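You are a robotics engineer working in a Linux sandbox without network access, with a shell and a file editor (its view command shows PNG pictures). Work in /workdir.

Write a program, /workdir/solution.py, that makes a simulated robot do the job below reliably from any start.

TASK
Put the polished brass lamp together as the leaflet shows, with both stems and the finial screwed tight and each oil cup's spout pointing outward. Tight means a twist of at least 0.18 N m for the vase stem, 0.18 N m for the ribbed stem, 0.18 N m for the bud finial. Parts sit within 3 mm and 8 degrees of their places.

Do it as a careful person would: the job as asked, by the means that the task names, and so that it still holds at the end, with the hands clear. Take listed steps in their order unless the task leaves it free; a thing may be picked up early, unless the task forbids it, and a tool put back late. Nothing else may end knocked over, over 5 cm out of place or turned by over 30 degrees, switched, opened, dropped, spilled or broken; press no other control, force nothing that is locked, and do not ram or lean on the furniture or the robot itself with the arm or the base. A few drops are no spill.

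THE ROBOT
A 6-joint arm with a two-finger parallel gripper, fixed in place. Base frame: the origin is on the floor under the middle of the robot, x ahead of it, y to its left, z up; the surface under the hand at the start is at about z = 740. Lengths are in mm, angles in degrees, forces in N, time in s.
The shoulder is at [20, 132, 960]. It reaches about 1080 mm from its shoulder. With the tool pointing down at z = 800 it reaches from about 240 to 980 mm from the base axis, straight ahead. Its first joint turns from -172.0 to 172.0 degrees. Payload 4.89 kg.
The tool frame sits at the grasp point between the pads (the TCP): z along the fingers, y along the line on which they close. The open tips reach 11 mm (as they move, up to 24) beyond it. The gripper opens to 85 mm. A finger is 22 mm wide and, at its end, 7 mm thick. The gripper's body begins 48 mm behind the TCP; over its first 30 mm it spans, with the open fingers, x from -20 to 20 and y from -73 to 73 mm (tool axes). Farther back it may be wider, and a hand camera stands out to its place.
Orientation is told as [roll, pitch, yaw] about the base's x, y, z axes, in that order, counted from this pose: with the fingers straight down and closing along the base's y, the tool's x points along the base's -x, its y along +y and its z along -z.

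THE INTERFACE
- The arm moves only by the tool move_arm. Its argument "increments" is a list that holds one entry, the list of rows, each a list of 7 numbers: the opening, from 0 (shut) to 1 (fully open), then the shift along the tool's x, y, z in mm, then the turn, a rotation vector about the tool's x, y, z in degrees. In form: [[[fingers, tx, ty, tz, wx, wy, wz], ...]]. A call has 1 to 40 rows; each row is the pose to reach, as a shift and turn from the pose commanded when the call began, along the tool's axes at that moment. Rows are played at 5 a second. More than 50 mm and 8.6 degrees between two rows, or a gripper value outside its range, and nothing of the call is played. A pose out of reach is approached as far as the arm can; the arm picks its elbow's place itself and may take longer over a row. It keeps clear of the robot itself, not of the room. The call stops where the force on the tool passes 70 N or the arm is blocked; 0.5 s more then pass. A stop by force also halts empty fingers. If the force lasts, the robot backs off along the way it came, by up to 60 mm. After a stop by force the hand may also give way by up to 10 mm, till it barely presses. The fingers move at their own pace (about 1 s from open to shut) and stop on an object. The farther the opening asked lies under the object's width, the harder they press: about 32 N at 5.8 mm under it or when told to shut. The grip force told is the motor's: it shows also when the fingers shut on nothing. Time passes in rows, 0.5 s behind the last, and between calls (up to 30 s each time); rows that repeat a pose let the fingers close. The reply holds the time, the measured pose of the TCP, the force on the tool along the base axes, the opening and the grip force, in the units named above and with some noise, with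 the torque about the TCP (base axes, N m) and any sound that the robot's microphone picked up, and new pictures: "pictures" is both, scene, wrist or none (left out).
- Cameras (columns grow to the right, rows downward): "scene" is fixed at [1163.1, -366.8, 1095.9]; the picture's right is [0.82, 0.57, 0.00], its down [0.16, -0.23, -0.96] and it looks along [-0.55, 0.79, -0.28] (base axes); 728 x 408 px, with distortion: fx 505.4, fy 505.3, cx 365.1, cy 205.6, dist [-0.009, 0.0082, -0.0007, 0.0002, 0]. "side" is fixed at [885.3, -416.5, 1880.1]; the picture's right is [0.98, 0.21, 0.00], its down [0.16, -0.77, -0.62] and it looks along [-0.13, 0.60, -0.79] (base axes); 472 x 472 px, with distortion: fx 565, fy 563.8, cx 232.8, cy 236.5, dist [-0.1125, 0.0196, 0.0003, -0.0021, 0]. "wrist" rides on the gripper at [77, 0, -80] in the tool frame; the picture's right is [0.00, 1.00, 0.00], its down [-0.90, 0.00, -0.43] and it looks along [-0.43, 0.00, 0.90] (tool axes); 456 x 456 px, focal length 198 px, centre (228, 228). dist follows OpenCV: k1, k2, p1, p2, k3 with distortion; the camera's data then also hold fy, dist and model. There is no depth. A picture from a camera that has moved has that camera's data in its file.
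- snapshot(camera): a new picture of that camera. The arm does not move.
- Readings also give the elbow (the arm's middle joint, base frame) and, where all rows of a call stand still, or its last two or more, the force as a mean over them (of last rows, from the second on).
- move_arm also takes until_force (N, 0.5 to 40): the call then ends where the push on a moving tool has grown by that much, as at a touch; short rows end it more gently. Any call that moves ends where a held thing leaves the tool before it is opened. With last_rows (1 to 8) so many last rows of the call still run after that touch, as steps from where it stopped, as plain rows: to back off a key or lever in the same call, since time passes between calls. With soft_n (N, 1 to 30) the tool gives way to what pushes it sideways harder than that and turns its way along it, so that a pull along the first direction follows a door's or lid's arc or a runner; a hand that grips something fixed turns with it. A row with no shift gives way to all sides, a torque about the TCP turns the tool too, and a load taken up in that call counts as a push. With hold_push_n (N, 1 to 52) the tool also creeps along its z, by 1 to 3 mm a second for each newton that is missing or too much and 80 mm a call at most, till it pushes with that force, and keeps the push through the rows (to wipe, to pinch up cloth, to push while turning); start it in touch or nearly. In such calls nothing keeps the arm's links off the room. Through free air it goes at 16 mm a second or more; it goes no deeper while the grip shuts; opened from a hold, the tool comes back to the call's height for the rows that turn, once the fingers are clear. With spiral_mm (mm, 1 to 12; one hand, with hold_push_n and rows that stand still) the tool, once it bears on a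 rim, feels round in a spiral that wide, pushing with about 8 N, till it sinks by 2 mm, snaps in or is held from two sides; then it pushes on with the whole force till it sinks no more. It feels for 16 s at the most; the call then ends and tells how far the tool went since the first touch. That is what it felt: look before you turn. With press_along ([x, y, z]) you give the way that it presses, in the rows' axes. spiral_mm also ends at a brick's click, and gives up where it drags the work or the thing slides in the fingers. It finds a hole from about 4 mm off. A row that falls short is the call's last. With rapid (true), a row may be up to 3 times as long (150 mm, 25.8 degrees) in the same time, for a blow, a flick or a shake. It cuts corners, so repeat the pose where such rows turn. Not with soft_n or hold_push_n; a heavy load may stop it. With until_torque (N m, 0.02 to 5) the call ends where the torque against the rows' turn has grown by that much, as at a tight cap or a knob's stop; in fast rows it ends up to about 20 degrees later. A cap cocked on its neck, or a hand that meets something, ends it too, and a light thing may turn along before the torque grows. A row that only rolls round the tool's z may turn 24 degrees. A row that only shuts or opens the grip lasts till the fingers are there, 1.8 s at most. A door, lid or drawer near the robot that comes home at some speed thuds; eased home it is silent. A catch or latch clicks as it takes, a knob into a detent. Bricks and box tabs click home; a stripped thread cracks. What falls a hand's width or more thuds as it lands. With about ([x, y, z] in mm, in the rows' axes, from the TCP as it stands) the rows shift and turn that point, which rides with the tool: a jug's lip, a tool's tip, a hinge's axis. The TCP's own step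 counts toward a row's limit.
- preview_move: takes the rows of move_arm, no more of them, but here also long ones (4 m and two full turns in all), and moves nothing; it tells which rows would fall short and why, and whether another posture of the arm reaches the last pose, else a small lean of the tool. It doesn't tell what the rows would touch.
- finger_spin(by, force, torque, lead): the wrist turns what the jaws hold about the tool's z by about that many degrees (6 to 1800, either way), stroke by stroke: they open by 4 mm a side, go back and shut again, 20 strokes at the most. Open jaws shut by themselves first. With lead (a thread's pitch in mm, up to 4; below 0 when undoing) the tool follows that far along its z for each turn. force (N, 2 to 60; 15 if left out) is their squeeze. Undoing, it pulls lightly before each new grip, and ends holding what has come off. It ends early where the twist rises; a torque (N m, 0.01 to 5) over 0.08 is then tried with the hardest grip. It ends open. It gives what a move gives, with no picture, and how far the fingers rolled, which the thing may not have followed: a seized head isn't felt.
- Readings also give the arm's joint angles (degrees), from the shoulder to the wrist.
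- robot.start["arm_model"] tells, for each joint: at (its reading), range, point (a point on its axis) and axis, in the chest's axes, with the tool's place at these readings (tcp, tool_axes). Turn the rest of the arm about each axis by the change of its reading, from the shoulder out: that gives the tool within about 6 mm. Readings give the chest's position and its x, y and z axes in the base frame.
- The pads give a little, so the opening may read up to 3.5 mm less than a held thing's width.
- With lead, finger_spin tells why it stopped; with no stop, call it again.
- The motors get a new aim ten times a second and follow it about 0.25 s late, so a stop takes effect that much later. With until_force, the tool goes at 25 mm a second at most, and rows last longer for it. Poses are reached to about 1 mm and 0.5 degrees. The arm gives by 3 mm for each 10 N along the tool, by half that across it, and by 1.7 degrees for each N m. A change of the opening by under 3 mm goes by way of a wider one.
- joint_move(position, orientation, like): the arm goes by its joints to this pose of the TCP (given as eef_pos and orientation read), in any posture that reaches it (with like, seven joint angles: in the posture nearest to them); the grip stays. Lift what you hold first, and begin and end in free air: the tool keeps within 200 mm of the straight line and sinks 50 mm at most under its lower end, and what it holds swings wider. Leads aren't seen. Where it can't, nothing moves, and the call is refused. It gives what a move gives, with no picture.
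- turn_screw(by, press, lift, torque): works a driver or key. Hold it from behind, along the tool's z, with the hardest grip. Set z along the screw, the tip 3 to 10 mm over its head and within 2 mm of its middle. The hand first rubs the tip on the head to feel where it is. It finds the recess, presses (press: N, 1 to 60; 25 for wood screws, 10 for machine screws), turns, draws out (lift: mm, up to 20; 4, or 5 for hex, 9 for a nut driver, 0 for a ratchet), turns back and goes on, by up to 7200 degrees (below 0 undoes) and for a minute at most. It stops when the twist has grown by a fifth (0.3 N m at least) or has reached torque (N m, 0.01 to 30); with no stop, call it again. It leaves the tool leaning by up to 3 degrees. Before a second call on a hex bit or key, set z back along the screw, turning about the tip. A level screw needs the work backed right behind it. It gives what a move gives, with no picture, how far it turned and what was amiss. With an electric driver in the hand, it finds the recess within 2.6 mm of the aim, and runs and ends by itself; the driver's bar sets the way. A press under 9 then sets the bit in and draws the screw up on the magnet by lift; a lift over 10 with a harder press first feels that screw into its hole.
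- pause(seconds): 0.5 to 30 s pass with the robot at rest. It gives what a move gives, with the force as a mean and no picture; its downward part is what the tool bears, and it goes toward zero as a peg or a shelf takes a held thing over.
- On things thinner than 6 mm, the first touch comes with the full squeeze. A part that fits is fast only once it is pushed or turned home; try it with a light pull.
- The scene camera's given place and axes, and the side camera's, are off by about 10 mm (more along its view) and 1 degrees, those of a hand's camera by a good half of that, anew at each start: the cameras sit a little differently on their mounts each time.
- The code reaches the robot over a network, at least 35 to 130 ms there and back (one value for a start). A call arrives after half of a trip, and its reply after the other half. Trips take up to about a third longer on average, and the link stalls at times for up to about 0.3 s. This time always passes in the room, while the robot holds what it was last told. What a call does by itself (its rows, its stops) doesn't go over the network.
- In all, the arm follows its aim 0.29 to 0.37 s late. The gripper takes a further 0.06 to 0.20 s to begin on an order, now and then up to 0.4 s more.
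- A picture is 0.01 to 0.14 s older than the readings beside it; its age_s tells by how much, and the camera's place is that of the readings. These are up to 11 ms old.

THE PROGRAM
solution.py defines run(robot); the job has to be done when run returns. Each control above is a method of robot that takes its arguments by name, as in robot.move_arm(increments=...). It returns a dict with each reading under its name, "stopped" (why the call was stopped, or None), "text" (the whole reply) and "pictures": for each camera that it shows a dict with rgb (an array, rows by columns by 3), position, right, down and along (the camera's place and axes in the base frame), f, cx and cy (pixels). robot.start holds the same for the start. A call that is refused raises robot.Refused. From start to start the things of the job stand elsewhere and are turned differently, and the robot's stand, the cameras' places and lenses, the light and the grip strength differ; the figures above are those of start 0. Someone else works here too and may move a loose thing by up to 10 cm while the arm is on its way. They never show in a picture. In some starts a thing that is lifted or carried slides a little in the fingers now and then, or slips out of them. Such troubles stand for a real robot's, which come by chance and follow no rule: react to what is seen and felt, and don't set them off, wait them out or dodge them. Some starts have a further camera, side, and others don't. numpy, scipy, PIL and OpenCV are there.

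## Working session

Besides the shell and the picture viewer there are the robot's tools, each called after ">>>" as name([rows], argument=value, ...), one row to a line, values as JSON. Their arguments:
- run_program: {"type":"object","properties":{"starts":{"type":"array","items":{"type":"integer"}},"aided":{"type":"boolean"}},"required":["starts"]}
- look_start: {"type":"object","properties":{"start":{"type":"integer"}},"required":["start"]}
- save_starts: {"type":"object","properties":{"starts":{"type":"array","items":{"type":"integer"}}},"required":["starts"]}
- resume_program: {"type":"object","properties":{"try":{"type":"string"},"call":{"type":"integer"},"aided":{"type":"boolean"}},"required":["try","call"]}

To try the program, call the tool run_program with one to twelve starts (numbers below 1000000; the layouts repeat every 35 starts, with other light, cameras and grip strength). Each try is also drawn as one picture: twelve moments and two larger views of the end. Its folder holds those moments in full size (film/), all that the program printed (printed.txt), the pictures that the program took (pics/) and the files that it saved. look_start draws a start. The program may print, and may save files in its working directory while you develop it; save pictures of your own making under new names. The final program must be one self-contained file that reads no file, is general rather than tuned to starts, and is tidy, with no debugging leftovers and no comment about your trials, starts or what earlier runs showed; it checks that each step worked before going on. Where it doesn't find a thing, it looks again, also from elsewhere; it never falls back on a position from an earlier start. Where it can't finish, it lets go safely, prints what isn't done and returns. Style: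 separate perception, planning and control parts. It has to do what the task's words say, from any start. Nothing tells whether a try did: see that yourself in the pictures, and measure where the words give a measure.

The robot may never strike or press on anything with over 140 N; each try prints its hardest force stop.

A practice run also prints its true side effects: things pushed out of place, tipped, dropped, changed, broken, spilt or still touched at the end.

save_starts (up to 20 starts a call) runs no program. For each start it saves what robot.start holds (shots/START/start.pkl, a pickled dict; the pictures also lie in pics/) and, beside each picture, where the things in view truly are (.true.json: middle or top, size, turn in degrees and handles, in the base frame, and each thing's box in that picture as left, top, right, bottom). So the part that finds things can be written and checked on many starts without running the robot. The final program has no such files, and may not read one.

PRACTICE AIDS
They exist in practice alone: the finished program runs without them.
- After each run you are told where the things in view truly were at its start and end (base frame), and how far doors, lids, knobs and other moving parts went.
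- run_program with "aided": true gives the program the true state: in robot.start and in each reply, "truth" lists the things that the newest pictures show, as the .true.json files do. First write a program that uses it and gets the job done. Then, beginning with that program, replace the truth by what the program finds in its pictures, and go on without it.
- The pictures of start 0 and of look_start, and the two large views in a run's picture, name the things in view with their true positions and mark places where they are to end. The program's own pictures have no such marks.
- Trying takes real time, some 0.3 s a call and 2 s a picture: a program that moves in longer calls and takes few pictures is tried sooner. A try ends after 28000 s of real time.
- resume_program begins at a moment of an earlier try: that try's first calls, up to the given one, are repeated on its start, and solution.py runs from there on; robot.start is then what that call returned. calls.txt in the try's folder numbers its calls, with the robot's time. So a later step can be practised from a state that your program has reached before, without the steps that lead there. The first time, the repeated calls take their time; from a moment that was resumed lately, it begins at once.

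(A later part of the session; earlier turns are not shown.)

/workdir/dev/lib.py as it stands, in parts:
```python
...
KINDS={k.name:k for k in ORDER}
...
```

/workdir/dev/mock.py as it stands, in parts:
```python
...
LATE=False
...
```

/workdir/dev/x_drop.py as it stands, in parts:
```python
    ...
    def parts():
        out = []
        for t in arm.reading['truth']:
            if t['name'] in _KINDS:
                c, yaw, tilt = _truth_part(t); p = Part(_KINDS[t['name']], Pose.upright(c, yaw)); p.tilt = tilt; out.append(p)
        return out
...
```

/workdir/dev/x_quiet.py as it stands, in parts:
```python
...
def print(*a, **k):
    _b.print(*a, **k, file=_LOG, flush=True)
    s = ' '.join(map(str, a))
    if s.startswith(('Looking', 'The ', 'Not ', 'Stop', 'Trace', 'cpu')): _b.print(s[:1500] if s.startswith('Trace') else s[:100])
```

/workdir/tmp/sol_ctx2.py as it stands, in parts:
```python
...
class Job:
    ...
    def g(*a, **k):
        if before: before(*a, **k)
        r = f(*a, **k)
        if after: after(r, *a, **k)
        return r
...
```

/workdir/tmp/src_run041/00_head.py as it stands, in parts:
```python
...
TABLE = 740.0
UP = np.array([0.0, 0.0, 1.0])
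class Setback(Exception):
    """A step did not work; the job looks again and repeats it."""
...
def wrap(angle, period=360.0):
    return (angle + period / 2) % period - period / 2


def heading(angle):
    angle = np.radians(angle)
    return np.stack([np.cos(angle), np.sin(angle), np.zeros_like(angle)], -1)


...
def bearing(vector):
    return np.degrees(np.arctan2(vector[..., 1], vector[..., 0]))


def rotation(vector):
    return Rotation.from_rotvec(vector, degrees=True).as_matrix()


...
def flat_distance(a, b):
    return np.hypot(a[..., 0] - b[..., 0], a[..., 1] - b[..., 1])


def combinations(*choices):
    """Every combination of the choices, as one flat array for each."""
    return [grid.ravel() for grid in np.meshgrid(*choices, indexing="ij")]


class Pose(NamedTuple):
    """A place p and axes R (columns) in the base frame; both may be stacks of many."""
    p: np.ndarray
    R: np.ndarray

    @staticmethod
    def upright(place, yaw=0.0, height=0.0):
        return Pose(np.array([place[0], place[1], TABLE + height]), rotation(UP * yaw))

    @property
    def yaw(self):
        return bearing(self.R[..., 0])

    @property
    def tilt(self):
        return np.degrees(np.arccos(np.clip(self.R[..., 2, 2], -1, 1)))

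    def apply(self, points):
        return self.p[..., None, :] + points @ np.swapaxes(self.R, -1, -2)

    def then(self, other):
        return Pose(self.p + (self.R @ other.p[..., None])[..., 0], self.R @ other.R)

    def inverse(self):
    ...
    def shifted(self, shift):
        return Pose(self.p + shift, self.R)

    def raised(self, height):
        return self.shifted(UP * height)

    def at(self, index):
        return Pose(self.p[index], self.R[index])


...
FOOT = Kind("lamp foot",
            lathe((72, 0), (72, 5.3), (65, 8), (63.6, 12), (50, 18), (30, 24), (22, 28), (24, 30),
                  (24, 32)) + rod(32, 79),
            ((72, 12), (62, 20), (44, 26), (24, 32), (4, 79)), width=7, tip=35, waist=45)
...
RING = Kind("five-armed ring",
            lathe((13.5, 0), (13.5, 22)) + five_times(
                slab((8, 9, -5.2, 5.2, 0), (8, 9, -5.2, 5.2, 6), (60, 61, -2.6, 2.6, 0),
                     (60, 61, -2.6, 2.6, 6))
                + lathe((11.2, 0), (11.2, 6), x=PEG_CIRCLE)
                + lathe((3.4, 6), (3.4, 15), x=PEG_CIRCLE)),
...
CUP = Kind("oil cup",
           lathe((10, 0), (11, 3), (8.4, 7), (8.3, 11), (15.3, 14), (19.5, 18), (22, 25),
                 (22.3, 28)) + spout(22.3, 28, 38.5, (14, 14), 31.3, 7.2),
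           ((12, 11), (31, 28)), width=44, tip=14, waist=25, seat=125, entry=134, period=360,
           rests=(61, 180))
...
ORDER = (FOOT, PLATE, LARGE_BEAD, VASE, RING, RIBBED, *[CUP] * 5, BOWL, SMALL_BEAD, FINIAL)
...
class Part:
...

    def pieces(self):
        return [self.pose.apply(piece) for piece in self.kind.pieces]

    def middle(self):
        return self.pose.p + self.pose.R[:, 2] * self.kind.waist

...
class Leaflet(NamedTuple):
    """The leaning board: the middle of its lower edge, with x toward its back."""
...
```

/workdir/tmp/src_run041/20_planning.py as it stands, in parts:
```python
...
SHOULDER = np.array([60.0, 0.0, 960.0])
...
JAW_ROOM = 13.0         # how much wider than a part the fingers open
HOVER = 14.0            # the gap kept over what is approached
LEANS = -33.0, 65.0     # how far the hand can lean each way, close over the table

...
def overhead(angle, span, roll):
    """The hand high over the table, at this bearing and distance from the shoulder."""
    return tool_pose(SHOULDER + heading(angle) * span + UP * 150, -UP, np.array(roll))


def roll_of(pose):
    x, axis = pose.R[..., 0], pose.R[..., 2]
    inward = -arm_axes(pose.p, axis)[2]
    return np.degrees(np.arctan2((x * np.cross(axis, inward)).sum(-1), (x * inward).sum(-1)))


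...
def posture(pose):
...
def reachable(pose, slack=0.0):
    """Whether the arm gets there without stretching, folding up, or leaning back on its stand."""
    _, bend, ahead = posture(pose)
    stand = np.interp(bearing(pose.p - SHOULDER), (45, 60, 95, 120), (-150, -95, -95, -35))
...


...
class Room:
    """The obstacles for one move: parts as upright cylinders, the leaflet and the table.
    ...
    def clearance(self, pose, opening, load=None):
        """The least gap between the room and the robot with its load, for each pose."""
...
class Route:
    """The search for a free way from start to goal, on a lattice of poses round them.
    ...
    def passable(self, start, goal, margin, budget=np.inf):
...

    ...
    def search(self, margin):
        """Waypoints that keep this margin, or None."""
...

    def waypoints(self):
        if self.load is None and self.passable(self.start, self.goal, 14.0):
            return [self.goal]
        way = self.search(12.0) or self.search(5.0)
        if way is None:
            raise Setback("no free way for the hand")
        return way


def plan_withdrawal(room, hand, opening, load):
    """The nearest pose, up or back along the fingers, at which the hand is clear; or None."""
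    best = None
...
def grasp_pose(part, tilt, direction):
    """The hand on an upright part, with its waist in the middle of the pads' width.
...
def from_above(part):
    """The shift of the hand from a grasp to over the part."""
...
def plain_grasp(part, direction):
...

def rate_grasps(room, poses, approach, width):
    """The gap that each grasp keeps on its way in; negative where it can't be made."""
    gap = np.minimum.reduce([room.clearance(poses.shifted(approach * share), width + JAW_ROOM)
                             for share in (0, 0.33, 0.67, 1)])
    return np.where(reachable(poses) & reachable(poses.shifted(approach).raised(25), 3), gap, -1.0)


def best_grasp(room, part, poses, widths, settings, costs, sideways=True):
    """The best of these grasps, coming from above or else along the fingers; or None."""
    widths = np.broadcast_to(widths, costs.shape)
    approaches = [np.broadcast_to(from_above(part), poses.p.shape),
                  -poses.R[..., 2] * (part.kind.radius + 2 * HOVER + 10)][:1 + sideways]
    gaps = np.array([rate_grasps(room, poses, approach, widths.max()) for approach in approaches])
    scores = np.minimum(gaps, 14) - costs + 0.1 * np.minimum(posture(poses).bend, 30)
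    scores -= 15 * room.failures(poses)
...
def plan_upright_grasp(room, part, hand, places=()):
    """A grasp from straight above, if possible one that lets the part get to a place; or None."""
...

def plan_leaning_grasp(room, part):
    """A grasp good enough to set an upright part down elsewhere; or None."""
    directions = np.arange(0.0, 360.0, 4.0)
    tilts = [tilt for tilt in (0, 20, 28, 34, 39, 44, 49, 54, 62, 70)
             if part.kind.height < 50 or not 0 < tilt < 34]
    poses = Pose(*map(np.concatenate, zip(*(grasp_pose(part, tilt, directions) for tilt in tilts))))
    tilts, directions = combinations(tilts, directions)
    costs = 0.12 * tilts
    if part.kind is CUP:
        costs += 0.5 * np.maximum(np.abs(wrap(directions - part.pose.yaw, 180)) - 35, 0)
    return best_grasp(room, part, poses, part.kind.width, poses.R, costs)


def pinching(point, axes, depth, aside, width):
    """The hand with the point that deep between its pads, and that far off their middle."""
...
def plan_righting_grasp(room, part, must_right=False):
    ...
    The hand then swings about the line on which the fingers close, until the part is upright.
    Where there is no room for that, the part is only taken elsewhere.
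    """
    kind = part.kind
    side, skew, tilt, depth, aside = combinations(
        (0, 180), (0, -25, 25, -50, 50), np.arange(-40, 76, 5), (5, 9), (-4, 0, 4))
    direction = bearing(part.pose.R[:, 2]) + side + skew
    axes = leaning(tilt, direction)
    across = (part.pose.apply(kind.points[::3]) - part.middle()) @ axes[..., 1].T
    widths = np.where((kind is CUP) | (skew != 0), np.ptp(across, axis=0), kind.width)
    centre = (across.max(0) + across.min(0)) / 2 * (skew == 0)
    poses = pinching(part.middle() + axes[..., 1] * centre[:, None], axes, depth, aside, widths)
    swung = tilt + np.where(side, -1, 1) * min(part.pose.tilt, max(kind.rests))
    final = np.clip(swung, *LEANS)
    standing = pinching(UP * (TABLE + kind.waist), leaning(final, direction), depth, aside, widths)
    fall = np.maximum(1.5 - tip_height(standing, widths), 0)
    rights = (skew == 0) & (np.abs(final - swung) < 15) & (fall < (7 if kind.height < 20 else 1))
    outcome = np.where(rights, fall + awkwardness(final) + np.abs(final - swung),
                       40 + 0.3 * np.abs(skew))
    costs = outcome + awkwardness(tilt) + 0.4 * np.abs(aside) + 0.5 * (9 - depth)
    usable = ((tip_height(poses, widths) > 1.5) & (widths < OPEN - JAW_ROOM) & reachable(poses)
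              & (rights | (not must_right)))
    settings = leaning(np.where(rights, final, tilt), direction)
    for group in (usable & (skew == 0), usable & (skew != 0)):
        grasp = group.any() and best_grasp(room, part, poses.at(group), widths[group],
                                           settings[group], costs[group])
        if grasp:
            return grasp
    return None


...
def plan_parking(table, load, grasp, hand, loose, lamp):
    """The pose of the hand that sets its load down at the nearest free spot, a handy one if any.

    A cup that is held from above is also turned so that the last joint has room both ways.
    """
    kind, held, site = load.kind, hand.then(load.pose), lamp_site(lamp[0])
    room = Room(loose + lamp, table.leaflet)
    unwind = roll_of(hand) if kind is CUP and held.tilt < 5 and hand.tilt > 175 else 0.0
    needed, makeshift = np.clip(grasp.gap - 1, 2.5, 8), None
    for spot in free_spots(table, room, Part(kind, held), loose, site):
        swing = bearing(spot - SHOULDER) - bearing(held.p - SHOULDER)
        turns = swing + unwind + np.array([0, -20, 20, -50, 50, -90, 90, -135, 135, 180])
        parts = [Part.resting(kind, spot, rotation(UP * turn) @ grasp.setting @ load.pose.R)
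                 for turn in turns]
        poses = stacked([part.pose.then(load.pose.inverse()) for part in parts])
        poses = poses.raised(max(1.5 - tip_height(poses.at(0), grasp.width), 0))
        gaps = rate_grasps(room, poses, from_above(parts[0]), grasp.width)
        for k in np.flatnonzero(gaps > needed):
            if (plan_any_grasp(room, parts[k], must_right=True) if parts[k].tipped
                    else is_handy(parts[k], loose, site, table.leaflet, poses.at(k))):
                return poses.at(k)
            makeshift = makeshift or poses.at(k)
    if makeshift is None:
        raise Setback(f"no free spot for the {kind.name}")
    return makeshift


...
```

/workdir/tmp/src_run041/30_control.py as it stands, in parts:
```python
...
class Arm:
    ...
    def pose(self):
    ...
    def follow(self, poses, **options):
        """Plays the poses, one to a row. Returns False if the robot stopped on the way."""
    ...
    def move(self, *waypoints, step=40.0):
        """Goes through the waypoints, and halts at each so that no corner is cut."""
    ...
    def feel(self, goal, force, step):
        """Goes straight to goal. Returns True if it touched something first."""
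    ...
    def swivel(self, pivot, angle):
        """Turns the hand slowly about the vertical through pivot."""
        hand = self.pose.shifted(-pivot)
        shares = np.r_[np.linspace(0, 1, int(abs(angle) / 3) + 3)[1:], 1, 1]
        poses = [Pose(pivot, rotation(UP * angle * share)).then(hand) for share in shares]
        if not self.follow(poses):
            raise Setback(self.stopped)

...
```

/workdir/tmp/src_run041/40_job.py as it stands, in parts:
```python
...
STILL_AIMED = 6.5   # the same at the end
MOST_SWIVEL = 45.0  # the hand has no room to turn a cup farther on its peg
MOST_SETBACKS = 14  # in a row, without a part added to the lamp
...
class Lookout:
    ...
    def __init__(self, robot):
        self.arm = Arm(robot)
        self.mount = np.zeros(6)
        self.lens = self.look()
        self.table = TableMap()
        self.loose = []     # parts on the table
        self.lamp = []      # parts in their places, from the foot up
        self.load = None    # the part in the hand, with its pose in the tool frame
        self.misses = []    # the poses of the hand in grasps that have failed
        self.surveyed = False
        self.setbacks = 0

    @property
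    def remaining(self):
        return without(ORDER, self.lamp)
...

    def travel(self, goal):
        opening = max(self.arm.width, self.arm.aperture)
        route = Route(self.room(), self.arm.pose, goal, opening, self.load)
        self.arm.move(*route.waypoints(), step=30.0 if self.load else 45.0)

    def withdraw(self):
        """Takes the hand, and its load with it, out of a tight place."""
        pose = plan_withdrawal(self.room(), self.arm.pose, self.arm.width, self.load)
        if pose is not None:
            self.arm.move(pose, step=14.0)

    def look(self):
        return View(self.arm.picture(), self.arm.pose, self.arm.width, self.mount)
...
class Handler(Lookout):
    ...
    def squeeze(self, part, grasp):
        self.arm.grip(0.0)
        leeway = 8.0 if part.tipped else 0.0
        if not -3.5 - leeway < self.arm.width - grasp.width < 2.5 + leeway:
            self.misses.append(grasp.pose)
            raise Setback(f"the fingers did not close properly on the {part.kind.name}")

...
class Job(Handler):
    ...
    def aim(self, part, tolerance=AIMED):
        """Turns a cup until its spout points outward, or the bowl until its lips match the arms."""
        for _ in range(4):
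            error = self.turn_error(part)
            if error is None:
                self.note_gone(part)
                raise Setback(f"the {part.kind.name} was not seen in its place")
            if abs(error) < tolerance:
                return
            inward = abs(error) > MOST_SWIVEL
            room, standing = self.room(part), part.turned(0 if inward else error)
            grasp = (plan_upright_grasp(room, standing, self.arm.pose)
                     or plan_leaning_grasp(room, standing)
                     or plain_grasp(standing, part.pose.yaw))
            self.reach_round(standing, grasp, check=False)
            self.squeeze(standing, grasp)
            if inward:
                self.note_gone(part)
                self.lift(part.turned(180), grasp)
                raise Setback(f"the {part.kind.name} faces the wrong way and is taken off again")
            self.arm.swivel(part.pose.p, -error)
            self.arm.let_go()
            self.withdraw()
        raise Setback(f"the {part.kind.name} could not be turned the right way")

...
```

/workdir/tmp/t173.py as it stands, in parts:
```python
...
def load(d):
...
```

```bash
cd /workdir && cat dev/mock.py && cat tmp/t205.py && cat tmp/t_late.py && cat dev/lib.py
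```

```text
exec(open('/workdir/dev/lib.py').read())
import time, traceback, io, contextlib
W=pickle.load(open('tmp/worlds.pkl','rb'))
class FakeArm:
    def __init__(s,job,hand): s.job=job; s.pose=hand; s.width=s.aperture=OPEN; s.holding=0.; s.stopped='x'; s.target=0
    def move(s,*way,step=40.):
        job=s.job; gone=0
        for goal in way:
            leg=between(s.pose,goal,step,7.)
            ok=reachable(leg,9.)
            if not ok.all(): job.notes.append(f'unreach {traceback.extract_stack()[-2].name}')
            for k in range(len(leg.p)):
                gone+=np.linalg.norm(leg.p[k]-s.pose.p); s.pose=leg.at(k)
                if job.load and s.holding and gone>job.drop_at and job.drop(): s.width=0; s.holding=0; raise Setback('drop')
    def feel(s,goal,force,step): s.move(goal); return False
    def trim(s,*a): pass
    def grip(s,a):
        s.aperture=min(a,OPEN); s.holding=0
        if a: s.width=s.aperture
    def let_go(s): s.grip(s.width+JAW_ROOM)
    def swivel(s,pivot,angle): s.pose=Pose(pivot,rotation(UP*angle)).then(s.pose.shifted(-pivot))
    def press_down(s,depth,**k): s.pose=s.pose.raised(-(depth-3)-3-1.5)
    def spin(s,angle,torque):
        t=s.job.lamp[-1].kind.thread; s.pose=tool_pose(s.pose.p-UP*t,-UP,np.array(s.job.rng.uniform(-150,150))); s.width=s.aperture=s.width+14; s.holding=0; return 360*t/PITCH,.5
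class Mock(Job):
    def __init__(s,w,rng):
        s.rng=rng; s.arm=FakeArm(s,Pose(*w['hand'])); s.lens=view_of(w['lens']); s.mount=w['lens']['mount']
        s.table=TableMap(); s.table.inset=w['inset']; s.table.leaflet=Leaflet(Pose(*w['leaflet']))
        s.loose=[Part(KINDS[n],Pose(*p)) for n,p in w['parts']]; s.lamp=[]; s.load=None; s.surveyed=False; s.setbacks=0
        s.misses=[]; s.grasp=None; s.pending=[]; s.turned=0.; s.notes=[]; s.drop_at=1e9; s.drops=0; s.picks=0
    def free(s,part,gap=3):
        pts=part.pose.apply(part.kind.points[::5]); 
        for o in s.others(part):
            q=o.pose.apply(o.kind.points[::5]); q=q[q[:,2]<TABLE+100]
            if len(q) and cKDTree(q[:,:2]).query(pts[:,:2])[0].min()<gap or flat_distance(o.middle(),part.middle())<max(o.kind.radius,part.kind.radius)*(o.pose.p[2]<TABLE+100): return False
        return s.table.edge_distance(pts).min()>15 and s.table.leaflet.distance(pts).min()>15
    def shove(s,part):
        old=part.pose
        for _ in range(50):
            part.pose=Part(part.kind,old.shifted(heading(np.array(s.rng.uniform(0,360)))*s.rng.uniform(40,100))).turned(s.rng.uniform(-40,40)).pose
            if s.free(part,10) and flat_distance(part.pose.p,SHOULDER)<1020: s.notes.append(f'shove {part.kind.name}'); return
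        part.pose=old
    def drop(s):
        held=Part(s.load.kind,s.arm.pose.then(s.load.pose)); k=held.kind; s.drop_at=1e9
        for _ in range(20):
            tilt=s.rng.choice([0,*k.rests]); R=rotation(UP*s.rng.uniform(0,360))@rotation([0,tilt,0])@rotation(UP*s.rng.uniform(0,360))
            p=Part.resting(k,held.middle()+heading(np.array(s.rng.uniform(0,360)))*s.rng.uniform(0,70),R)
            if s.free(p): s.loose.append(p); s.drops+=1; s.notes.append(f'drop {k.name} {tilt} {flat_distance(p.middle(),SHOULDER):.0f}'); return True
        return False
    def look(s): return s.lens
    def survey(s):
        span,roll=(700,640,760)[s.setbacks%3],(90,-90,45,-45)[s.setbacks%4]
        s.look_from(overhead(bearing(s.arm.pose.p-SHOULDER),span,roll)); s.surveyed=True
        if s.lamp: s.measure_lamp(1.5)
        if s.ring: s.measure_ring()
    def follow_lamp(s,v,t): return True
    def measure_ring(s):
        crown=joined([p for p in s.lamp if p.kind in (RING,CUP)]); s.look_at(crown.pose.p,crown.kind.radius+10,215+15*s.setbacks)
    def locate(s,part):
        k=part.kind; d=105+1.1*k.radius+.3*k.height
        s.look_at(part.middle(),max(k.radius,.6*k.height*part.tipped)+6,d)
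        if part.tipped: s.look_at(part.middle(),k.radius+12,d,slant=35,side=s.rng.uniform(0,360))
    def reach_round(s,part,grasp,check=True): Job.reach_round(s,part,grasp,False)
    def squeeze(s,part,grasp): s.arm.aperture=0.; s.arm.width=grasp.width
    def pick(s,part,grasp):
        s.picks+=1; s.drop_at=1e9; Job.pick(s,part,grasp)
        if s.rng.random()<.12 and s.drops<4: s.drop_at=s.rng.uniform(0,300)
    def set_down(s):
        Job.set_down(s); p=s.loose[-1]
        if p.tipped:
            t=min([0,*p.kind.rests],key=lambda t:abs(t-p.pose.tilt))
            if p.kind is CUP and p.pose.tilt<125: t=61
            ax=p.pose.R[:,2]; p.pose=Part.resting(p.kind,p.middle(),rotation(heading(bearing(ax)+90)*(t-p.pose.tilt))@p.pose.R).pose
    def turn_error(s,part):
        o=bearing(part.pose.p-(s.ring.pose.p if part.kind is CUP else SHOULDER))
        s.look_at(part.middle(),part.kind.radius+6,150,**(dict(slant=0) if part.kind is CUP else dict(slant=40,side=o+90)))
        return s.rng.choice([0,8],p=[.9,.1]) if s.remaining or LATE else 0.
LATE=False
def one(layout,seed):
    rng=np.random.default_rng(seed); job=Mock(W[layout],rng)
    if seed%2: job.shove([p for p in job.loose if p.kind is FOOT][0])
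    for _ in range(2): job.shove(job.loose[rng.integers(len(job.loose))])
    out=io.StringIO(); t=time.process_time()
    with contextlib.redirect_stdout(out):
        try: job.assemble(); job.drop_at=1e9; job.leave()
        except Exception: print('Looking',traceback.format_exc()[-600:])
    why=[l[15:] for l in out.getvalue().split('\n') if l.strip() and not l.startswith('The ') and 'drop' not in l]
    done=not(job.remaining or job.pending)
    print(layout,seed,'ok' if done else 'FAIL',f'picks {job.picks} {time.process_time()-t:.0f}s',{w:why.count(w) for w in why}, [n for n in job.notes if not done or n.startswith('unr')], '' if done else (len(job.lamp),job.lamp and job.lamp[0].pose.p),flush=True)
    return job
if __name__=='__main__':
    MOST_SETBACKS=6
    for seed in range(int(sys.argv[1]),int(sys.argv[2])):
        L=sorted(W); one(L[seed//2%len(L)],seed)
exec(open('/workdir/dev/lib.py').read())
W=pickle.load(open('tmp/worlds.pkl','rb')); w=W[30]; leaf=Leaflet(Pose(*w['leaflet']))
site=np.array([639.,598,740]); ry=-54-90
lamp=[Part(k,Pose.upright(site,ry if k is RING else 0,k.seat)) for k in ORDER[:6]]
for yaw in (-144,-216): lamp.append(Part(CUP,Pose.upright(site+heading(np.array(float(yaw)))*66,yaw,CUP.seat)))
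cup=Part(CUP,Pose.upright(site+heading(np.array(72.))*66,72,CUP.seat)); print(flat_distance(cup.pose.p,SHOULDER))
room=Room(lamp,leaf); hand=overhead(40,700,0)
for err in (-36,-18,-10,0,10,18,25,36):
    st=cup.turned(err)
    poses=grasp_pose(st,0,st.pose.yaw+np.arange(-24.,25,8))
    print(err,'reach',reachable(poses).astype(int),reachable(poses.shifted(from_above(st)).raised(25),3).astype(int),'bend',posture(poses).bend,'roll',roll_of(poses).round(),'gap',room.clearance(poses,57).round())
    room.misses=[]
    for _ in range(2):
        g=plan_upright_grasp(room,st,hand) or plan_leaning_grasp(room,st)
        if not g: print('   none'); break
        after=Pose(cup.pose.p,rotation(UP*-err)).then(g.pose.shifted(-cup.pose.p))
        print('   lean',round(180-float(g.pose.tilt)),'dir vs spout',round(float(wrap(bearing(g.pose.R[:,0])-st.pose.yaw))),'gap',round(g.gap,1),g.approach,'after: gap',room.clearance(after,57).round(1),'reach',reachable(after),'bend',posture(after).bend.round())
        room.misses.append(g.pose)
exec(open('/workdir/dev/lib.py').read())
W=pickle.load(open('tmp/worlds.pkl','rb'))
import collections
cnt=collections.Counter()
for L in sorted(W):
    w=W[L]; leaf=Leaflet(Pose(*w['leaflet']))
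    foot=[Part(KINDS[n],Pose(*p)) for n,p in w['parts'] if n=='lamp foot'][0]
    foot=Part(FOOT,Pose.upright(lamp_site(foot))); lamp=[foot]
    for k in ORDER[1:]:
        lamp.append(Part(k,lamp_places(k,lamp)[0]))
    for cup in [p for p in lamp if p.kind is CUP]:
        room=Room([p for p in lamp if p is not cup],leaf); st=cup.turned(9)
        g=plan_upright_grasp(room,st,Pose(*w['hand']))
        how='up'
        if not g: g=plan_leaning_grasp(room,st); how='lean'
        cnt[(how,round(180-float(g.pose.tilt)),round(g.gap/3)*3) if g else 'none']+=1
for k,v in sorted(cnt.items(),key=str): print(k,v)
import sys,pickle,glob,os
os.chdir('/workdir')
exec(''.join(open(f).read()+'\n' for f in sorted(glob.glob('src/*.py'))))
sys.path.insert(0,'tools'); from mont import *
np.set_printoptions(precision=2,suppress=True,linewidth=200)
KINDS={k.name:k for k in ORDER}
def rundir(n): return glob.glob(f'runs/{int(n):03d}_*')[0]
def recs(n): return pickle.load(open(rundir(n)+'/views.pkl','rb'))
def view_of(r,mount=None): return View(r['picture'],Pose(*r['hand']),r['width'],r['mount'] if mount is None else mount)
def parts_of(r): return [Part(KINDS[n],Pose(*p)) for n,p in r['parts']]
def truth_parts(r):
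    out=[]
    for t in r['truth'] or []:
        if t['name'] not in KINDS: continue
        k=KINDS[t['name']]; c=np.array(t['centre'],float)
        yaw=t['yaw']+{'oil cup':-90,'five-armed ring':-90,'lipped bowl':54}.get(k.name,0)
        if k is CUP: c=c-4.5*heading(np.array(float(yaw)))
        if k is RING: c=c-6.3*heading(np.array(float(yaw)))
        out.append(Part(k,Pose.upright(c,yaw,t['foot_top_z'][0]-TABLE)))
    return out
def show(v,parts=(),zoom=1,gamma=.7,crop=None,half=75):
    im=(255*(v.image/255)**gamma).astype(np.uint8)
    if zoom!=1: im=cv2.resize(im,None,fx=zoom,fy=zoom,interpolation=cv2.INTER_CUBIC)
    for p in parts:
        if v.depth(p.pose.p)<20: continue
        P,N=v.outline(p.pieces())
        for u in np.round((v.project(P)+.5)*zoom-.5).astype(int)[::2 if zoom<2 else 1]:
            if (u>=0).all() and (u<456*zoom).all(): im[u[1],u[0]]=(0,255,255)
    if crop is not None:
        c=np.clip(v.project(crop),half,456-half); a=((c-half)*zoom).astype(int); im=im[a[1]:a[1]+2*half*zoom,a[0]:a[0]+2*half*zoom]
    return im
```

```bash
cd /workdir && cat > tmp/t_spans.py <<'EOF'
exec(open('/workdir/dev/lib.py').read())
W=pickle.load(open('tmp/worlds.pkl','rb'))
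f=[];c=[]
for L in sorted(W):
    ps=[Part(KINDS[n],Pose(*p)) for n,p in W[L]['parts']]
    f.append(round(float(flat_distance([p for p in ps if p.kind is FOOT][0].pose.p,SHOULDER))))
    c.append(round(max(float(flat_distance(p.pose.p,SHOULDER)) for p in ps if p.kind is CUP)))
print(sorted(f)); print(sorted(c))
EOF
python tmp/t_spans.py; ls runs | tail -30; cat tmp/t_reach.py
```

```text
[431, 436, 482, 491, 497, 536, 551, 593, 658, 663, 679, 688, 709, 733, 738, 740, 746, 757, 762, 773, 776, 787, 795, 796, 816, 828, 842, 851, 854, 872, 875]
[632, 785, 786, 810, 811, 812, 818, 822, 826, 842, 845, 861, 868, 872, 877, 889, 906, 912, 915, 934, 965, 971, 973, 975, 977, 982, 990, 992, 992, 1011, 1039]
040_start176
040_start177
040_start178
040_start179
040_start180
040_start181
041_start182
041_start183
041_start184
041_start185
041_start186
041_start187
041_start188
041_start189
041_start190
041_start191
041_start192
041_start193
042_start194
042_start195
042_start196
042_start197
042_start198
042_start199
042_start200
042_start201
042_start202
042_start203
042_start204
042_start205
exec(open('/workdir/dev/lib.py').read())
for s in (875,880,885,890,896,901):
    cup=Part(CUP,Pose.upright(SHOULDER+heading(np.array(45.))*s,45,CUP.seat)); g=grasp_pose(cup,0,np.array(45.))
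    print(s,[round(float(posture(g.raised(h)).bend)) for h in (0,12,23,28,40,53)])
# leaning grasps on far cups: how far off the spout's line?
rng=np.random.default_rng(0)
for s in (930,980,1010,1030,1050,1065):
    r=[]
    for yaw in range(0,180,15):
        cup=Part(CUP,Pose.upright(SHOULDER+heading(np.array(15.))*s,yaw)); g=plan_leaning_grasp(Room([],None),cup)
        r.append(g and abs(round(float(wrap(bearing(g.pose.R[:,0])-yaw,180)))))
    print(s,r)
```

```bash
cd /workdir && python - <<'EOF'
import re
def sub(path, old, new):
    s=open(path).read(); assert s.count(old)==1,(path,old,s.count(old)); open(path,'w').write(s.replace(old,new))
H,P,C,J='src/00_head.py','src/20_planning.py','src/30_control.py','src/40_job.py'

sub(H,'''    def at(self, index):
''','''    def swivelled(self, pivot, angle):
        return Pose(pivot, rotation(UP * angle)).then(self.shifted(-pivot))

    def at(self, index):
''')
sub(H,'''    def pieces(self):
        return [self.pose.apply(piece) for piece in self.kind.pieces]
''','''    @property
    def seated(self):
        return abs(self.pose.p[2] - TABLE - self.kind.seat) < 10

    def pieces(self):
        return [self.pose.apply(piece) for piece in self.kind.pieces]
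''')
sub(C,'''        hand = self.pose.shifted(-pivot)
        shares = np.r_[np.linspace(0, 1, int(abs(angle) / 3) + 3)[1:], 1, 1]
        poses = [Pose(pivot, rotation(UP * angle * share)).then(hand) for share in shares]
        if not self.follow(poses):
''','''        shares = np.r_[np.linspace(0, 1, int(abs(angle) / 3) + 3)[1:], 1, 1]
        if not self.follow([self.pose.swivelled(pivot, angle * share) for share in shares]):
''')

sub(P,'''def rate_grasps(room, poses, approach, width):
    """The gap that each grasp keeps on its way in; negative where it can't be made."""
    gap = np.minimum.reduce([room.clearance(poses.shifted(approach * share), width + JAW_ROOM)
                             for share in (0, 0.33, 0.67, 1)])
    return np.where(reachable(poses) & reachable(poses.shifted(approach).raised(25), 3), gap, -1.0)


def best_grasp(room, part, poses, widths, settings, costs, sideways=True):
    """The best of these grasps, coming from above or else along the fingers; or None."""
    widths = np.broadcast_to(widths, costs.shape)
    approaches = [np.broadcast_to(from_above(part), poses.p.shape),
                  -poses.R[..., 2] * (part.kind.radius + 2 * HOVER + 10)][:1 + sideways]
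    gaps = np.array([rate_grasps(room, poses, approach, widths.max()) for approach in approaches])
    scores''','''def ways_in(part, poses):
    """The approaches to these grasps: from above, and along the fingers."""
    return [np.broadcast_to(from_above(part), poses.p.shape),
            -poses.R[..., 2] * (part.kind.radius + 2 * HOVER + 10)]


def rate_grasps(room, part, poses, approach, width):
    """The gap that each grasp keeps on its way in; negative where it can't be made.

    Over a part on the table, the arm must have some reach to spare for lifting it.
    """
    gap = np.minimum.reduce([room.clearance(poses.shifted(approach * share), width + JAW_ROOM)
                             for share in (0, 0.33, 0.67, 1)])
    highest = poses.shifted(approach).raised(0 if part.seated else 25)
    return np.where(reachable(poses) & reachable(highest, 3), gap, -1.0)


def best_grasp(room, part, poses, widths, settings, costs, sideways=True):
    """The best of these grasps, coming from above or else along the fingers; or None."""
    if not len(costs):
        return None
    widths, approaches = np.broadcast_to(widths, costs.shape), ways_in(part, poses)[:1 + sideways]
    gaps = np.array([rate_grasps(room, part, poses, way, widths.max()) for way in approaches])
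    scores''')
sub(P,'''        gaps = rate_grasps(room, poses, from_above(parts[0]), grasp.width)
''','''        gaps = rate_grasps(room, parts[0], poses, from_above(parts[0]), grasp.width)
''')

sub(P,'''def plan_leaning_grasp(room, part):
    """A grasp good enough to set an upright part down elsewhere; or None."""
    directions = np.arange(0.0, 360.0, 4.0)
    tilts = [tilt for tilt in (0, 20, 28, 34, 39, 44, 49, 54, 62, 70)
             if part.kind.height < 50 or not 0 < tilt < 34]
    poses = Pose(*map(np.concatenate, zip(*(grasp_pose(part, tilt, directions) for tilt in tilts))))
    tilts, directions = combinations(tilts, directions)
    costs = 0.12 * tilts
    if part.kind is CUP:
        costs += 0.5 * np.maximum(np.abs(wrap(directions - part.pose.yaw, 180)) - 35, 0)
    return best_grasp(room, part, poses, part.kind.width, poses.R, costs)
''','''def leaning_grasps(part):
    """Grasps from all round an upright part, their tilts, and their turns from a spout's line."""
    turns = np.arange(0.0, 360.0, 4.0)
    tilts = [tilt for tilt in (0, 20, 28, 34, 39, 44, 49, 54, 62, 70)
             if part.kind.height < 50 or not 0 < tilt < 34]
    poses = [grasp_pose(part, tilt, part.pose.yaw + turns) for tilt in tilts]
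    tilts, skews = combinations(tilts, np.abs(wrap(turns, 180)) * (part.kind is CUP))
    return Pose(*map(np.concatenate, zip(*poses))), tilts, skews


def extent_across(part, axes):
    """The part's width between fingers with these axes, and how far off its middle they close."""
    across = (part.pose.apply(part.kind.points[::3]) - part.middle()) @ axes[..., 1].T
    return np.ptp(across, axis=0), (across.max(0) + across.min(0)) / 2


def plan_leaning_grasp(room, part):
    """A grasp good enough to set an upright part down elsewhere, off a spout if possible; or None.
    """
    poses, tilts, skews = leaning_grasps(part)
    on_spout = skews > SPOUT_SKEW
    widths, centre = extent_across(part, poses.R)
    widths = np.where(on_spout, widths, part.kind.width)
    poses = poses.shifted(poses.R[..., 1] * (centre * on_spout)[:, None])
    costs = 0.12 * tilts + 0.1 * skews * on_spout
    for group in (~on_spout, on_spout):
        grasp = best_grasp(room, part, poses.at(group), widths[group], poses.R[group], costs[group])
        if grasp:
            return grasp
    return None


def plan_swivel_grasp(room, part, angle):
    """A grasp with which a cup or the bowl can be turned by angle where it sits; or None."""
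    poses, tilts, skews = leaning_grasps(part)
    usable, width = skews <= SPOUT_SKEW, part.kind.width
    for share in (1.0, 0.5):
        turned = poses.at(usable).swivelled(part.pose.p, angle * share)
        gaps = [rate_grasps(room, part, turned, way, width) for way in ways_in(part, turned)]
        usable[usable] = np.max(gaps, axis=0) > 3.5
    costs = 0.4 * tilts + 0.3 * skews + 0.02 * np.abs(roll_of(poses))
    return best_grasp(room, part, poses.at(usable), width, poses.R[usable], costs[usable])
''')
sub(P,'''    across = (part.pose.apply(kind.points[::3]) - part.middle()) @ axes[..., 1].T
    widths = np.where((kind is CUP) | (skew != 0), np.ptp(across, axis=0), kind.width)
    centre = (across.max(0) + across.min(0)) / 2 * (skew == 0)
    poses = pinching(part.middle() + axes[..., 1] * centre[:, None], axes, depth, aside, widths)
''','''    widths, centre = extent_across(part, axes)
    widths = np.where((kind is CUP) | (skew != 0), widths, kind.width)
    points = part.middle() + axes[..., 1] * (centre * (skew == 0))[:, None]
    poses = pinching(points, axes, depth, aside, widths)
''')
sub(P,'''        grasp = group.any() and best_grasp(room, part, poses.at(group), widths[group],
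                                           settings[group], costs[group])
''','''        grasp = best_grasp(room, part, poses.at(group), widths[group], settings[group],
                           costs[group])
''')
sub(P,'''LEANS = -33.0, 65.0 ''','''SPOUT_SKEW = 36.0       # how far the hand can be turned on a cup before a pad meets its spout
LEANS = -33.0, 65.0 ''')
sub(P,'''    def waypoints(self):
        if self.load is None and self.passable(self.start, self.goal, 14.0):
            return [self.goal]
        way = self.search(12.0) or self.search(5.0)
        if way is None:
            raise Setback("no free way for the hand")
        return way
''','''    def waypoints(self):
        """The poses to go through, or None."""
        if self.load is None and self.passable(self.start, self.goal, 14.0):
            return [self.goal]
        return self.search(12.0) or self.search(5.0)

    @property
    def cramped(self):
        """Whether the start is close to an obstacle or to the limit of the arm's reach."""
        return self.ends[0] < 5.0 or not reachable(self.start, 4.0)
''')

sub(J,'''        self.surveyed = False
        self.setbacks = 0

    @property
    def remaining''','''        self.station = None     # where the last route ended
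        self.surveyed = False
        self.setbacks = 0

    @property
    def remaining''')
sub(J,'''    def travel(self, goal):
        opening = max(self.arm.width, self.arm.aperture)
        route = Route(self.room(), self.arm.pose, goal, opening, self.load)
        self.arm.move(*route.waypoints(), step=30.0 if self.load else 45.0)
''','''    def travel(self, goal):
        """Takes a free way to goal. A hand that has none feels its way back to where it came in."""
        opening = max(self.arm.width, self.arm.aperture)
        route = Route(self.room(), self.arm.pose, goal, opening, self.load)
        way, station, self.station = route.waypoints(), self.station, None
        if way is None:
            if station is not None and route.cramped:
                self.arm.feel(station, 4.0, 4.0)
            raise Setback("no free way for the hand")
        self.arm.move(*way, step=30.0 if self.load else 45.0)
        self.station = goal
''')
sub(J,'''        leeway = 8.0 if part.tipped else 0.0
''','''        leeway = 8.0 if part.tipped or grasp.width != part.kind.width else 0.0
''')
sub(J,'''            room, standing = self.room(part), part.turned(0 if inward else error)
            grasp = (plan_upright_grasp(room, standing, self.arm.pose)
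                     or plan_leaning_grasp(room, standing)
                     or plain_grasp(standing, part.pose.yaw))
            self.reach_round''','''            turn = 0.0 if inward else -error
            standing = part.turned(-turn)
            grasp = plan_swivel_grasp(self.room(part), standing, turn)
            if grasp is None and abs(error) < MOST_ASKEW:
                return
            grasp = grasp or plain_grasp(standing, part.pose.yaw)
            self.reach_round''')
sub(J,'''            self.arm.swivel(part.pose.p, -error)
''','''            self.arm.swivel(part.pose.p, turn)
''')
sub(J,'''MOST_SWIVEL = 45.0 ''','''MOST_ASKEW = 7.5    # the same where the hand has no room to turn it
MOST_SWIVEL = 45.0 ''')
s=open('dev/mock.py').read().replace("s.misses=[];","s.misses=[]; s.station=None;").replace("LATE=False","LATE=len(sys.argv)>3")
open('dev/mock.py','w').write(s)
EOF
cat > tmp/t205b.py <<'EOF'
exec(open('/workdir/dev/lib.py').read())
import time
W=pickle.load(open('tmp/worlds.pkl','rb')); w=W[30]; leaf=Leaflet(Pose(*w['leaflet']))
site=np.array([639.,598,740]); ry=-54-90
lamp=[Part(k,Pose.upright(site,ry if k is RING else 0,k.seat)) for k in ORDER[:6]]
for yaw in (-144,-216): lamp.append(Part(CUP,Pose.upright(site+heading(np.array(float(yaw)))*66,yaw,CUP.seat)))
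cup=Part(CUP,Pose.upright(site+heading(np.array(72.))*66,72,CUP.seat)); print(flat_distance(cup.pose.p,SHOULDER))
room=Room(lamp,leaf); hand=overhead(40,700,0)
for err in (-44,-36,-18,-10,0,10,18,25,36,44):
    st=cup.turned(err); room.misses=[]
    for _ in range(2):
        t=time.process_time(); g=plan_swivel_grasp(room,st,-err)
        if not g: print(err,'   none'); break
        after=g.pose.swivelled(cup.pose.p,-err)
        print(err,'   lean',round(180-float(g.pose.tilt)),'dir vs spout',round(float(wrap(bearing(g.pose.R[:,0])-st.pose.yaw))),'gap',round(g.gap,1),g.approach,'after: gap',room.clearance(after,57).round(1),'reach',reachable(after),'bend',posture(after).bend.round(),f'{time.process_time()-t:.2f}s')
        room.misses.append(g.pose)
EOF
python tmp/t205b.py; python tmp/t_reach.py
```

```text
892.1273160353082
-44    lean 0 dir vs spout -172 gap 7.0 [ 0.  0. 28.] after: gap 4.4 reach True bend 21.0 0.23s
-44    lean 0 dir vs spout 168 gap 5.2 [ 0.  0. 28.] after: gap 6.2 reach True bend 21.0 0.22s
-36    lean 0 dir vs spout -172 gap 7.0 [ 0.  0. 28.] after: gap 4.4 reach True bend 21.0 0.21s
-36    lean 0 dir vs spout 168 gap 7.0 [ 0.  0. 28.] after: gap 6.2 reach True bend 21.0 0.22s
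-18    lean 0 dir vs spout 172 gap 7.0 [ 0.  0. 28.] after: gap 4.4 reach True bend 21.0 0.22s
-18    lean 0 dir vs spout 0 gap 7.0 [ 0.  0. 28.] after: gap 7.0 reach True bend 21.0 0.22s
-10    lean 0 dir vs spout 172 gap 7.0 [ 0.  0. 28.] after: gap 4.4 reach True bend 21.0 0.21s
-10    lean 0 dir vs spout 0 gap 7.0 [ 0.  0. 28.] after: gap 7.0 reach True bend 21.0 0.21s
0    lean 0 dir vs spout 0 gap 7.0 [ 0.  0. 28.] after: gap 7.0 reach True bend 21.0 0.22s
0    lean 0 dir vs spout 168 gap 6.2 [ 0.  0. 28.] after: gap 6.2 reach True bend 21.0 0.22s
10    lean 0 dir vs spout 0 gap 7.0 [ 0.  0. 28.] after: gap 7.0 reach True bend 21.0 0.22s
10    lean 0 dir vs spout -172 gap 7.0 [ 0.  0. 28.] after: gap 4.4 reach True bend 21.0 0.21s
18    lean 0 dir vs spout 0 gap 7.0 [ 0.  0. 28.] after: gap 7.0 reach True bend 21.0 0.21s
18    lean 0 dir vs spout -172 gap 7.0 [ 0.  0. 28.] after: gap 4.4 reach True bend 21.0 0.21s
25    lean 0 dir vs spout 0 gap 7.0 [ 0.  0. 28.] after: gap 7.0 reach True bend 21.0 0.21s
25    lean 0 dir vs spout -172 gap 7.0 [ 0.  0. 28.] after: gap 4.4 reach True bend 21.0 0.22s
36    lean 0 dir vs spout 0 gap 7.0 [ 0.  0. 28.] after: gap 7.0 reach True bend 21.0 0.22s
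36    lean 0 dir vs spout 172 gap 7.0 [ 0.  0. 28.] after: gap 4.4 reach True bend 21.0 0.22s
44    lean 0 dir vs spout 0 gap 7.0 [ 0.  0. 28.] after: gap 7.0 reach True bend 21.0 0.22s
44    lean 0 dir vs spout 172 gap 7.0 [ 0.  0. 28.] after: gap 4.4 reach True bend 21.0 0.21s
875 [32, 30, 28, 28, 26, 23]
880 [29, 27, 26, 25, 22, 20]
885 [26, 24, 22, 21, 19, 15]
890 [23, 21, 18, 17, 14, 8]
896 [18, 15, 12, 10, 1, 0]
901 [13, 9, 0, 0, 0, 0]
930 [20, 4, 0, 0, 0, 0, 36, 28, 12, 4, 20, 32]
980 [20, 4, 8, 24, 36, 36, 36, 36, 36, 36, 24, 36]
1010 [20, 8, 8, 24, 36, 36, 36, 36, 36, 36, 24, 36]
1030 [20, 8, 8, 24, 36, 36, 36, 56, 48, 36, 24, 36]
1050 [24, 8, 8, 24, 36, 36, 48, 64, 52, 36, 20, 36]
1065 [24, 8, 8, 20, 36, 44, 56, 72, 84, 68, 52, 40]
```

```bash
cd /workdir && python - <<'EOF'
def sub(path, old, new):
    s=open(path).read(); assert s.count(old)==1,(path,old,s.count(old)); open(path,'w').write(s.replace(old,new))
H,P,C,J='src/00_head.py','src/20_planning.py','src/30_control.py','src/40_job.py'
sub(P,'''    costs = 0.4 * tilts + 0.3 * skews + 0.02 * np.abs(roll_of(poses))
''','''    camera_inward = poses.R[..., 0] @ part.pose.R[:, 0] < 0
    costs = 0.4 * tilts + (0.3 * skews + 8 * camera_inward if part.kind is CUP
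                           else 0.02 * np.abs(roll_of(poses)))
''')
sub(P,'''    """A grasp good enough to set an upright part down elsewhere, off a spout if possible; or None.
    """
''','''    """A grasp good enough to set an upright part down elsewhere; or None.

    A cup is only taken across its spout where there is no other way.
    """
''')
EOF
python tmp/t205b.py; sed -e 's/g=plan_upright_grasp(room,st,Pose(\*w\[.hand.\]))/g=plan_swivel_grasp(room,st,-9)/' -e '/if not g: g=plan_leaning/d' tmp/t_late.py > tmp/t_late2.py; python tmp/t_late2.py; python tmp/t_late.py
```

```text
892.1273160353082
-44    lean 0 dir vs spout 24 gap 7.0 [ 0.  0. 28.] after: gap 7.0 reach True bend 21.0 0.23s
-44    lean 0 dir vs spout 172 gap 7.0 [ 0.  0. 28.] after: gap 4.4 reach True bend 21.0 0.22s
-36    lean 0 dir vs spout 16 gap 7.0 [ 0.  0. 28.] after: gap 7.0 reach True bend 21.0 0.22s
-36    lean 0 dir vs spout 172 gap 7.0 [ 0.  0. 28.] after: gap 4.4 reach True bend 21.0 0.22s
-18    lean 0 dir vs spout 0 gap 7.0 [ 0.  0. 28.] after: gap 7.0 reach True bend 21.0 0.22s
-18    lean 0 dir vs spout 20 gap 7.0 [ 0.  0. 28.] after: gap 7.0 reach True bend 21.0 0.22s
-10    lean 0 dir vs spout 0 gap 7.0 [ 0.  0. 28.] after: gap 7.0 reach True bend 21.0 0.22s
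-10    lean 0 dir vs spout 20 gap 7.0 [ 0.  0. 28.] after: gap 7.0 reach True bend 21.0 0.22s
0    lean 0 dir vs spout 0 gap 7.0 [ 0.  0. 28.] after: gap 7.0 reach True bend 21.0 0.22s
0    lean 0 dir vs spout 20 gap 7.0 [ 0.  0. 28.] after: gap 7.0 reach True bend 21.0 0.22s
10    lean 0 dir vs spout 0 gap 7.0 [ 0.  0. 28.] after: gap 7.0 reach True bend 21.0 0.22s
10    lean 0 dir vs spout 20 gap 7.0 [ 0.  0. 28.] after: gap 7.0 reach True bend 21.0 0.22s
18    lean 0 dir vs spout 0 gap 7.0 [ 0.  0. 28.] after: gap 7.0 reach True bend 21.0 0.22s
18    lean 0 dir vs spout 20 gap 7.0 [ 0.  0. 28.] after: gap 7.0 reach True bend 21.0 0.21s
25    lean 0 dir vs spout 0 gap 7.0 [ 0.  0. 28.] after: gap 7.0 reach True bend 21.0 0.21s
25    lean 0 dir vs spout 20 gap 7.0 [ 0.  0. 28.] after: gap 7.0 reach True bend 21.0 0.21s
36    lean 0 dir vs spout 0 gap 7.0 [ 0.  0. 28.] after: gap 7.0 reach True bend 21.0 0.22s
36    lean 0 dir vs spout -20 gap 7.0 [ 0.  0. 28.] after: gap 7.0 reach True bend 21.0 0.21s
44    lean 0 dir vs spout 0 gap 7.0 [ 0.  0. 28.] after: gap 7.0 reach True bend 21.0 0.21s
44    lean 0 dir vs spout -20 gap 7.0 [ 0.  0. 28.] after: gap 7.0 reach True bend 21.0 0.22s
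none 26
('up', 20, 3) 5
('up', 28, 6) 28
('up', 28, 9) 96
none 12
('lean', 20, 3) 3
('lean', 20, 6) 1
('lean', 28, 3) 1
('lean', 28, 6) 5
('lean', 28, 9) 124
('lean', 34, 3) 1
('lean', 34, 6) 1
('lean', 39, 6) 6
('lean', 49, 3) 1
```

```bash
cd /workdir && python - <<'EOF'
def sub(path, old, new):
    s=open(path).read(); assert s.count(old)==1,(path,old,s.count(old)); open(path,'w').write(s.replace(old,new))
H,P,C,J='src/00_head.py','src/20_planning.py','src/30_control.py','src/40_job.py'
sub(J,'''            grasp = plan_swivel_grasp(self.room(part), standing, turn)
            if grasp is None and abs(error) < MOST_ASKEW:
                return
            grasp = grasp or plain_grasp(standing, part.pose.yaw)
''','''            grasp = (plan_swivel_grasp(self.room(part), standing, turn)
                     or plain_grasp(standing, part.pose.yaw))
''')
sub(J,'''MOST_ASKEW = 7.5    # the same where the hand has no room to turn it
''','')
s=open('dev/mock.py').read()
s=s.replace("return s.rng.choice([0,8],p=[.9,.1]) if s.remaining or LATE else 0.","return s.rng.choice([0,8,-20,35],p=[.7,.1,.1,.1]) if s.remaining or LATE else 0.")
s=s.replace("def swivel(s,pivot,angle): s.pose=Pose(pivot,rotation(UP*angle)).then(s.pose.shifted(-pivot))","def swivel(s,pivot,angle):\n        s.pose=s.pose.swivelled(pivot,angle)\n        if not reachable(s.pose,3.): s.job.notes.append('unreach swivel')")
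open('dev/mock.py','w').write(s)
EOF
export OMP_NUM_THREADS=1 OPENBLAS_NUM_THREADS=1
(timeout 560 python dev/mock.py 0 31 > tmp/m1.txt 2>&1 &) ; timeout 560 python dev/mock.py 31 62 > tmp/m2.txt 2>&1; sleep 2; cat tmp/m1.txt tmp/m2.txt
```

```text
0 0 ok picks 19 24s {} [] 
0 1 ok picks 22 27s {} [] 
1 2 ok picks 17 16s {} [] 
1 3 ok picks 17 20s {} [] 
2 4 ok picks 16 21s {} [] 
2 5 ok picks 24 27s {} [] 
3 6 ok picks 21 24s {} [] 
3 7 ok picks 19 22s {} [] 
4 8 ok picks 21 23s {} [] 
4 9 ok picks 16 19s {} [] 
5 10 ok picks 17 19s {} [] 
5 11 ok picks 25 28s {} [] 
6 12 ok picks 20 27s {} [] 
6 13 ok picks 16 17s {} [] 
7 14 ok picks 20 22s {} [] 
7 15 ok picks 24 28s {} [] 
8 16 ok picks 17 18s {} [] 
8 17 ok picks 16 16s {} [] 
9 18 ok picks 23 32s {} [] 
9 19 ok picks 26 29s {} [] 
10 20 ok picks 18 19s {} [] 
10 21 ok picks 20 25s {} [] 
11 22 ok picks 17 17s {} [] 
11 23 ok picks 14 15s {} [] 
12 24 ok picks 15 15s {} [] 
15 31 ok picks 15 17s {} [] 
16 32 ok picks 16 18s {'the oil cup could not be turned the right way': 1} [] 
16 33 ok picks 18 19s {'the oil cup could not be turned the right way': 1} [] 
17 34 ok picks 19 24s {} [] 
17 35 ok picks 21 33s {} [] 
18 36 ok picks 18 18s {} [] 
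18 37 ok picks 19 22s {} [] 
19 38 ok picks 24 27s {} [] 
19 39 ok picks 14 15s {} [] 
20 40 ok picks 17 21s {} [] 
20 41 ok picks 16 20s {} [] 
21 42 ok picks 17 24s {} [] 
21 43 ok picks 18 20s {} [] 
22 44 ok picks 15 17s {} [] 
22 45 ok picks 19 21s {} [] 
23 46 ok picks 15 14s {} [] 
23 47 ok picks 19 18s {} [] 
24 48 ok picks 18 19s {} [] 
24 49 ok picks 17 19s {} [] 
25 50 ok picks 20 26s {} [] 
25 51 ok picks 22 28s {} [] 
26 52 ok picks 17 19s {} [] 
26 53 ok picks 19 23s {} [] 
27 54 ok picks 19 23s {} [] 
27 55 ok picks 19 21s {} [] 
28 56 ok picks 13 12s {} [] 
```

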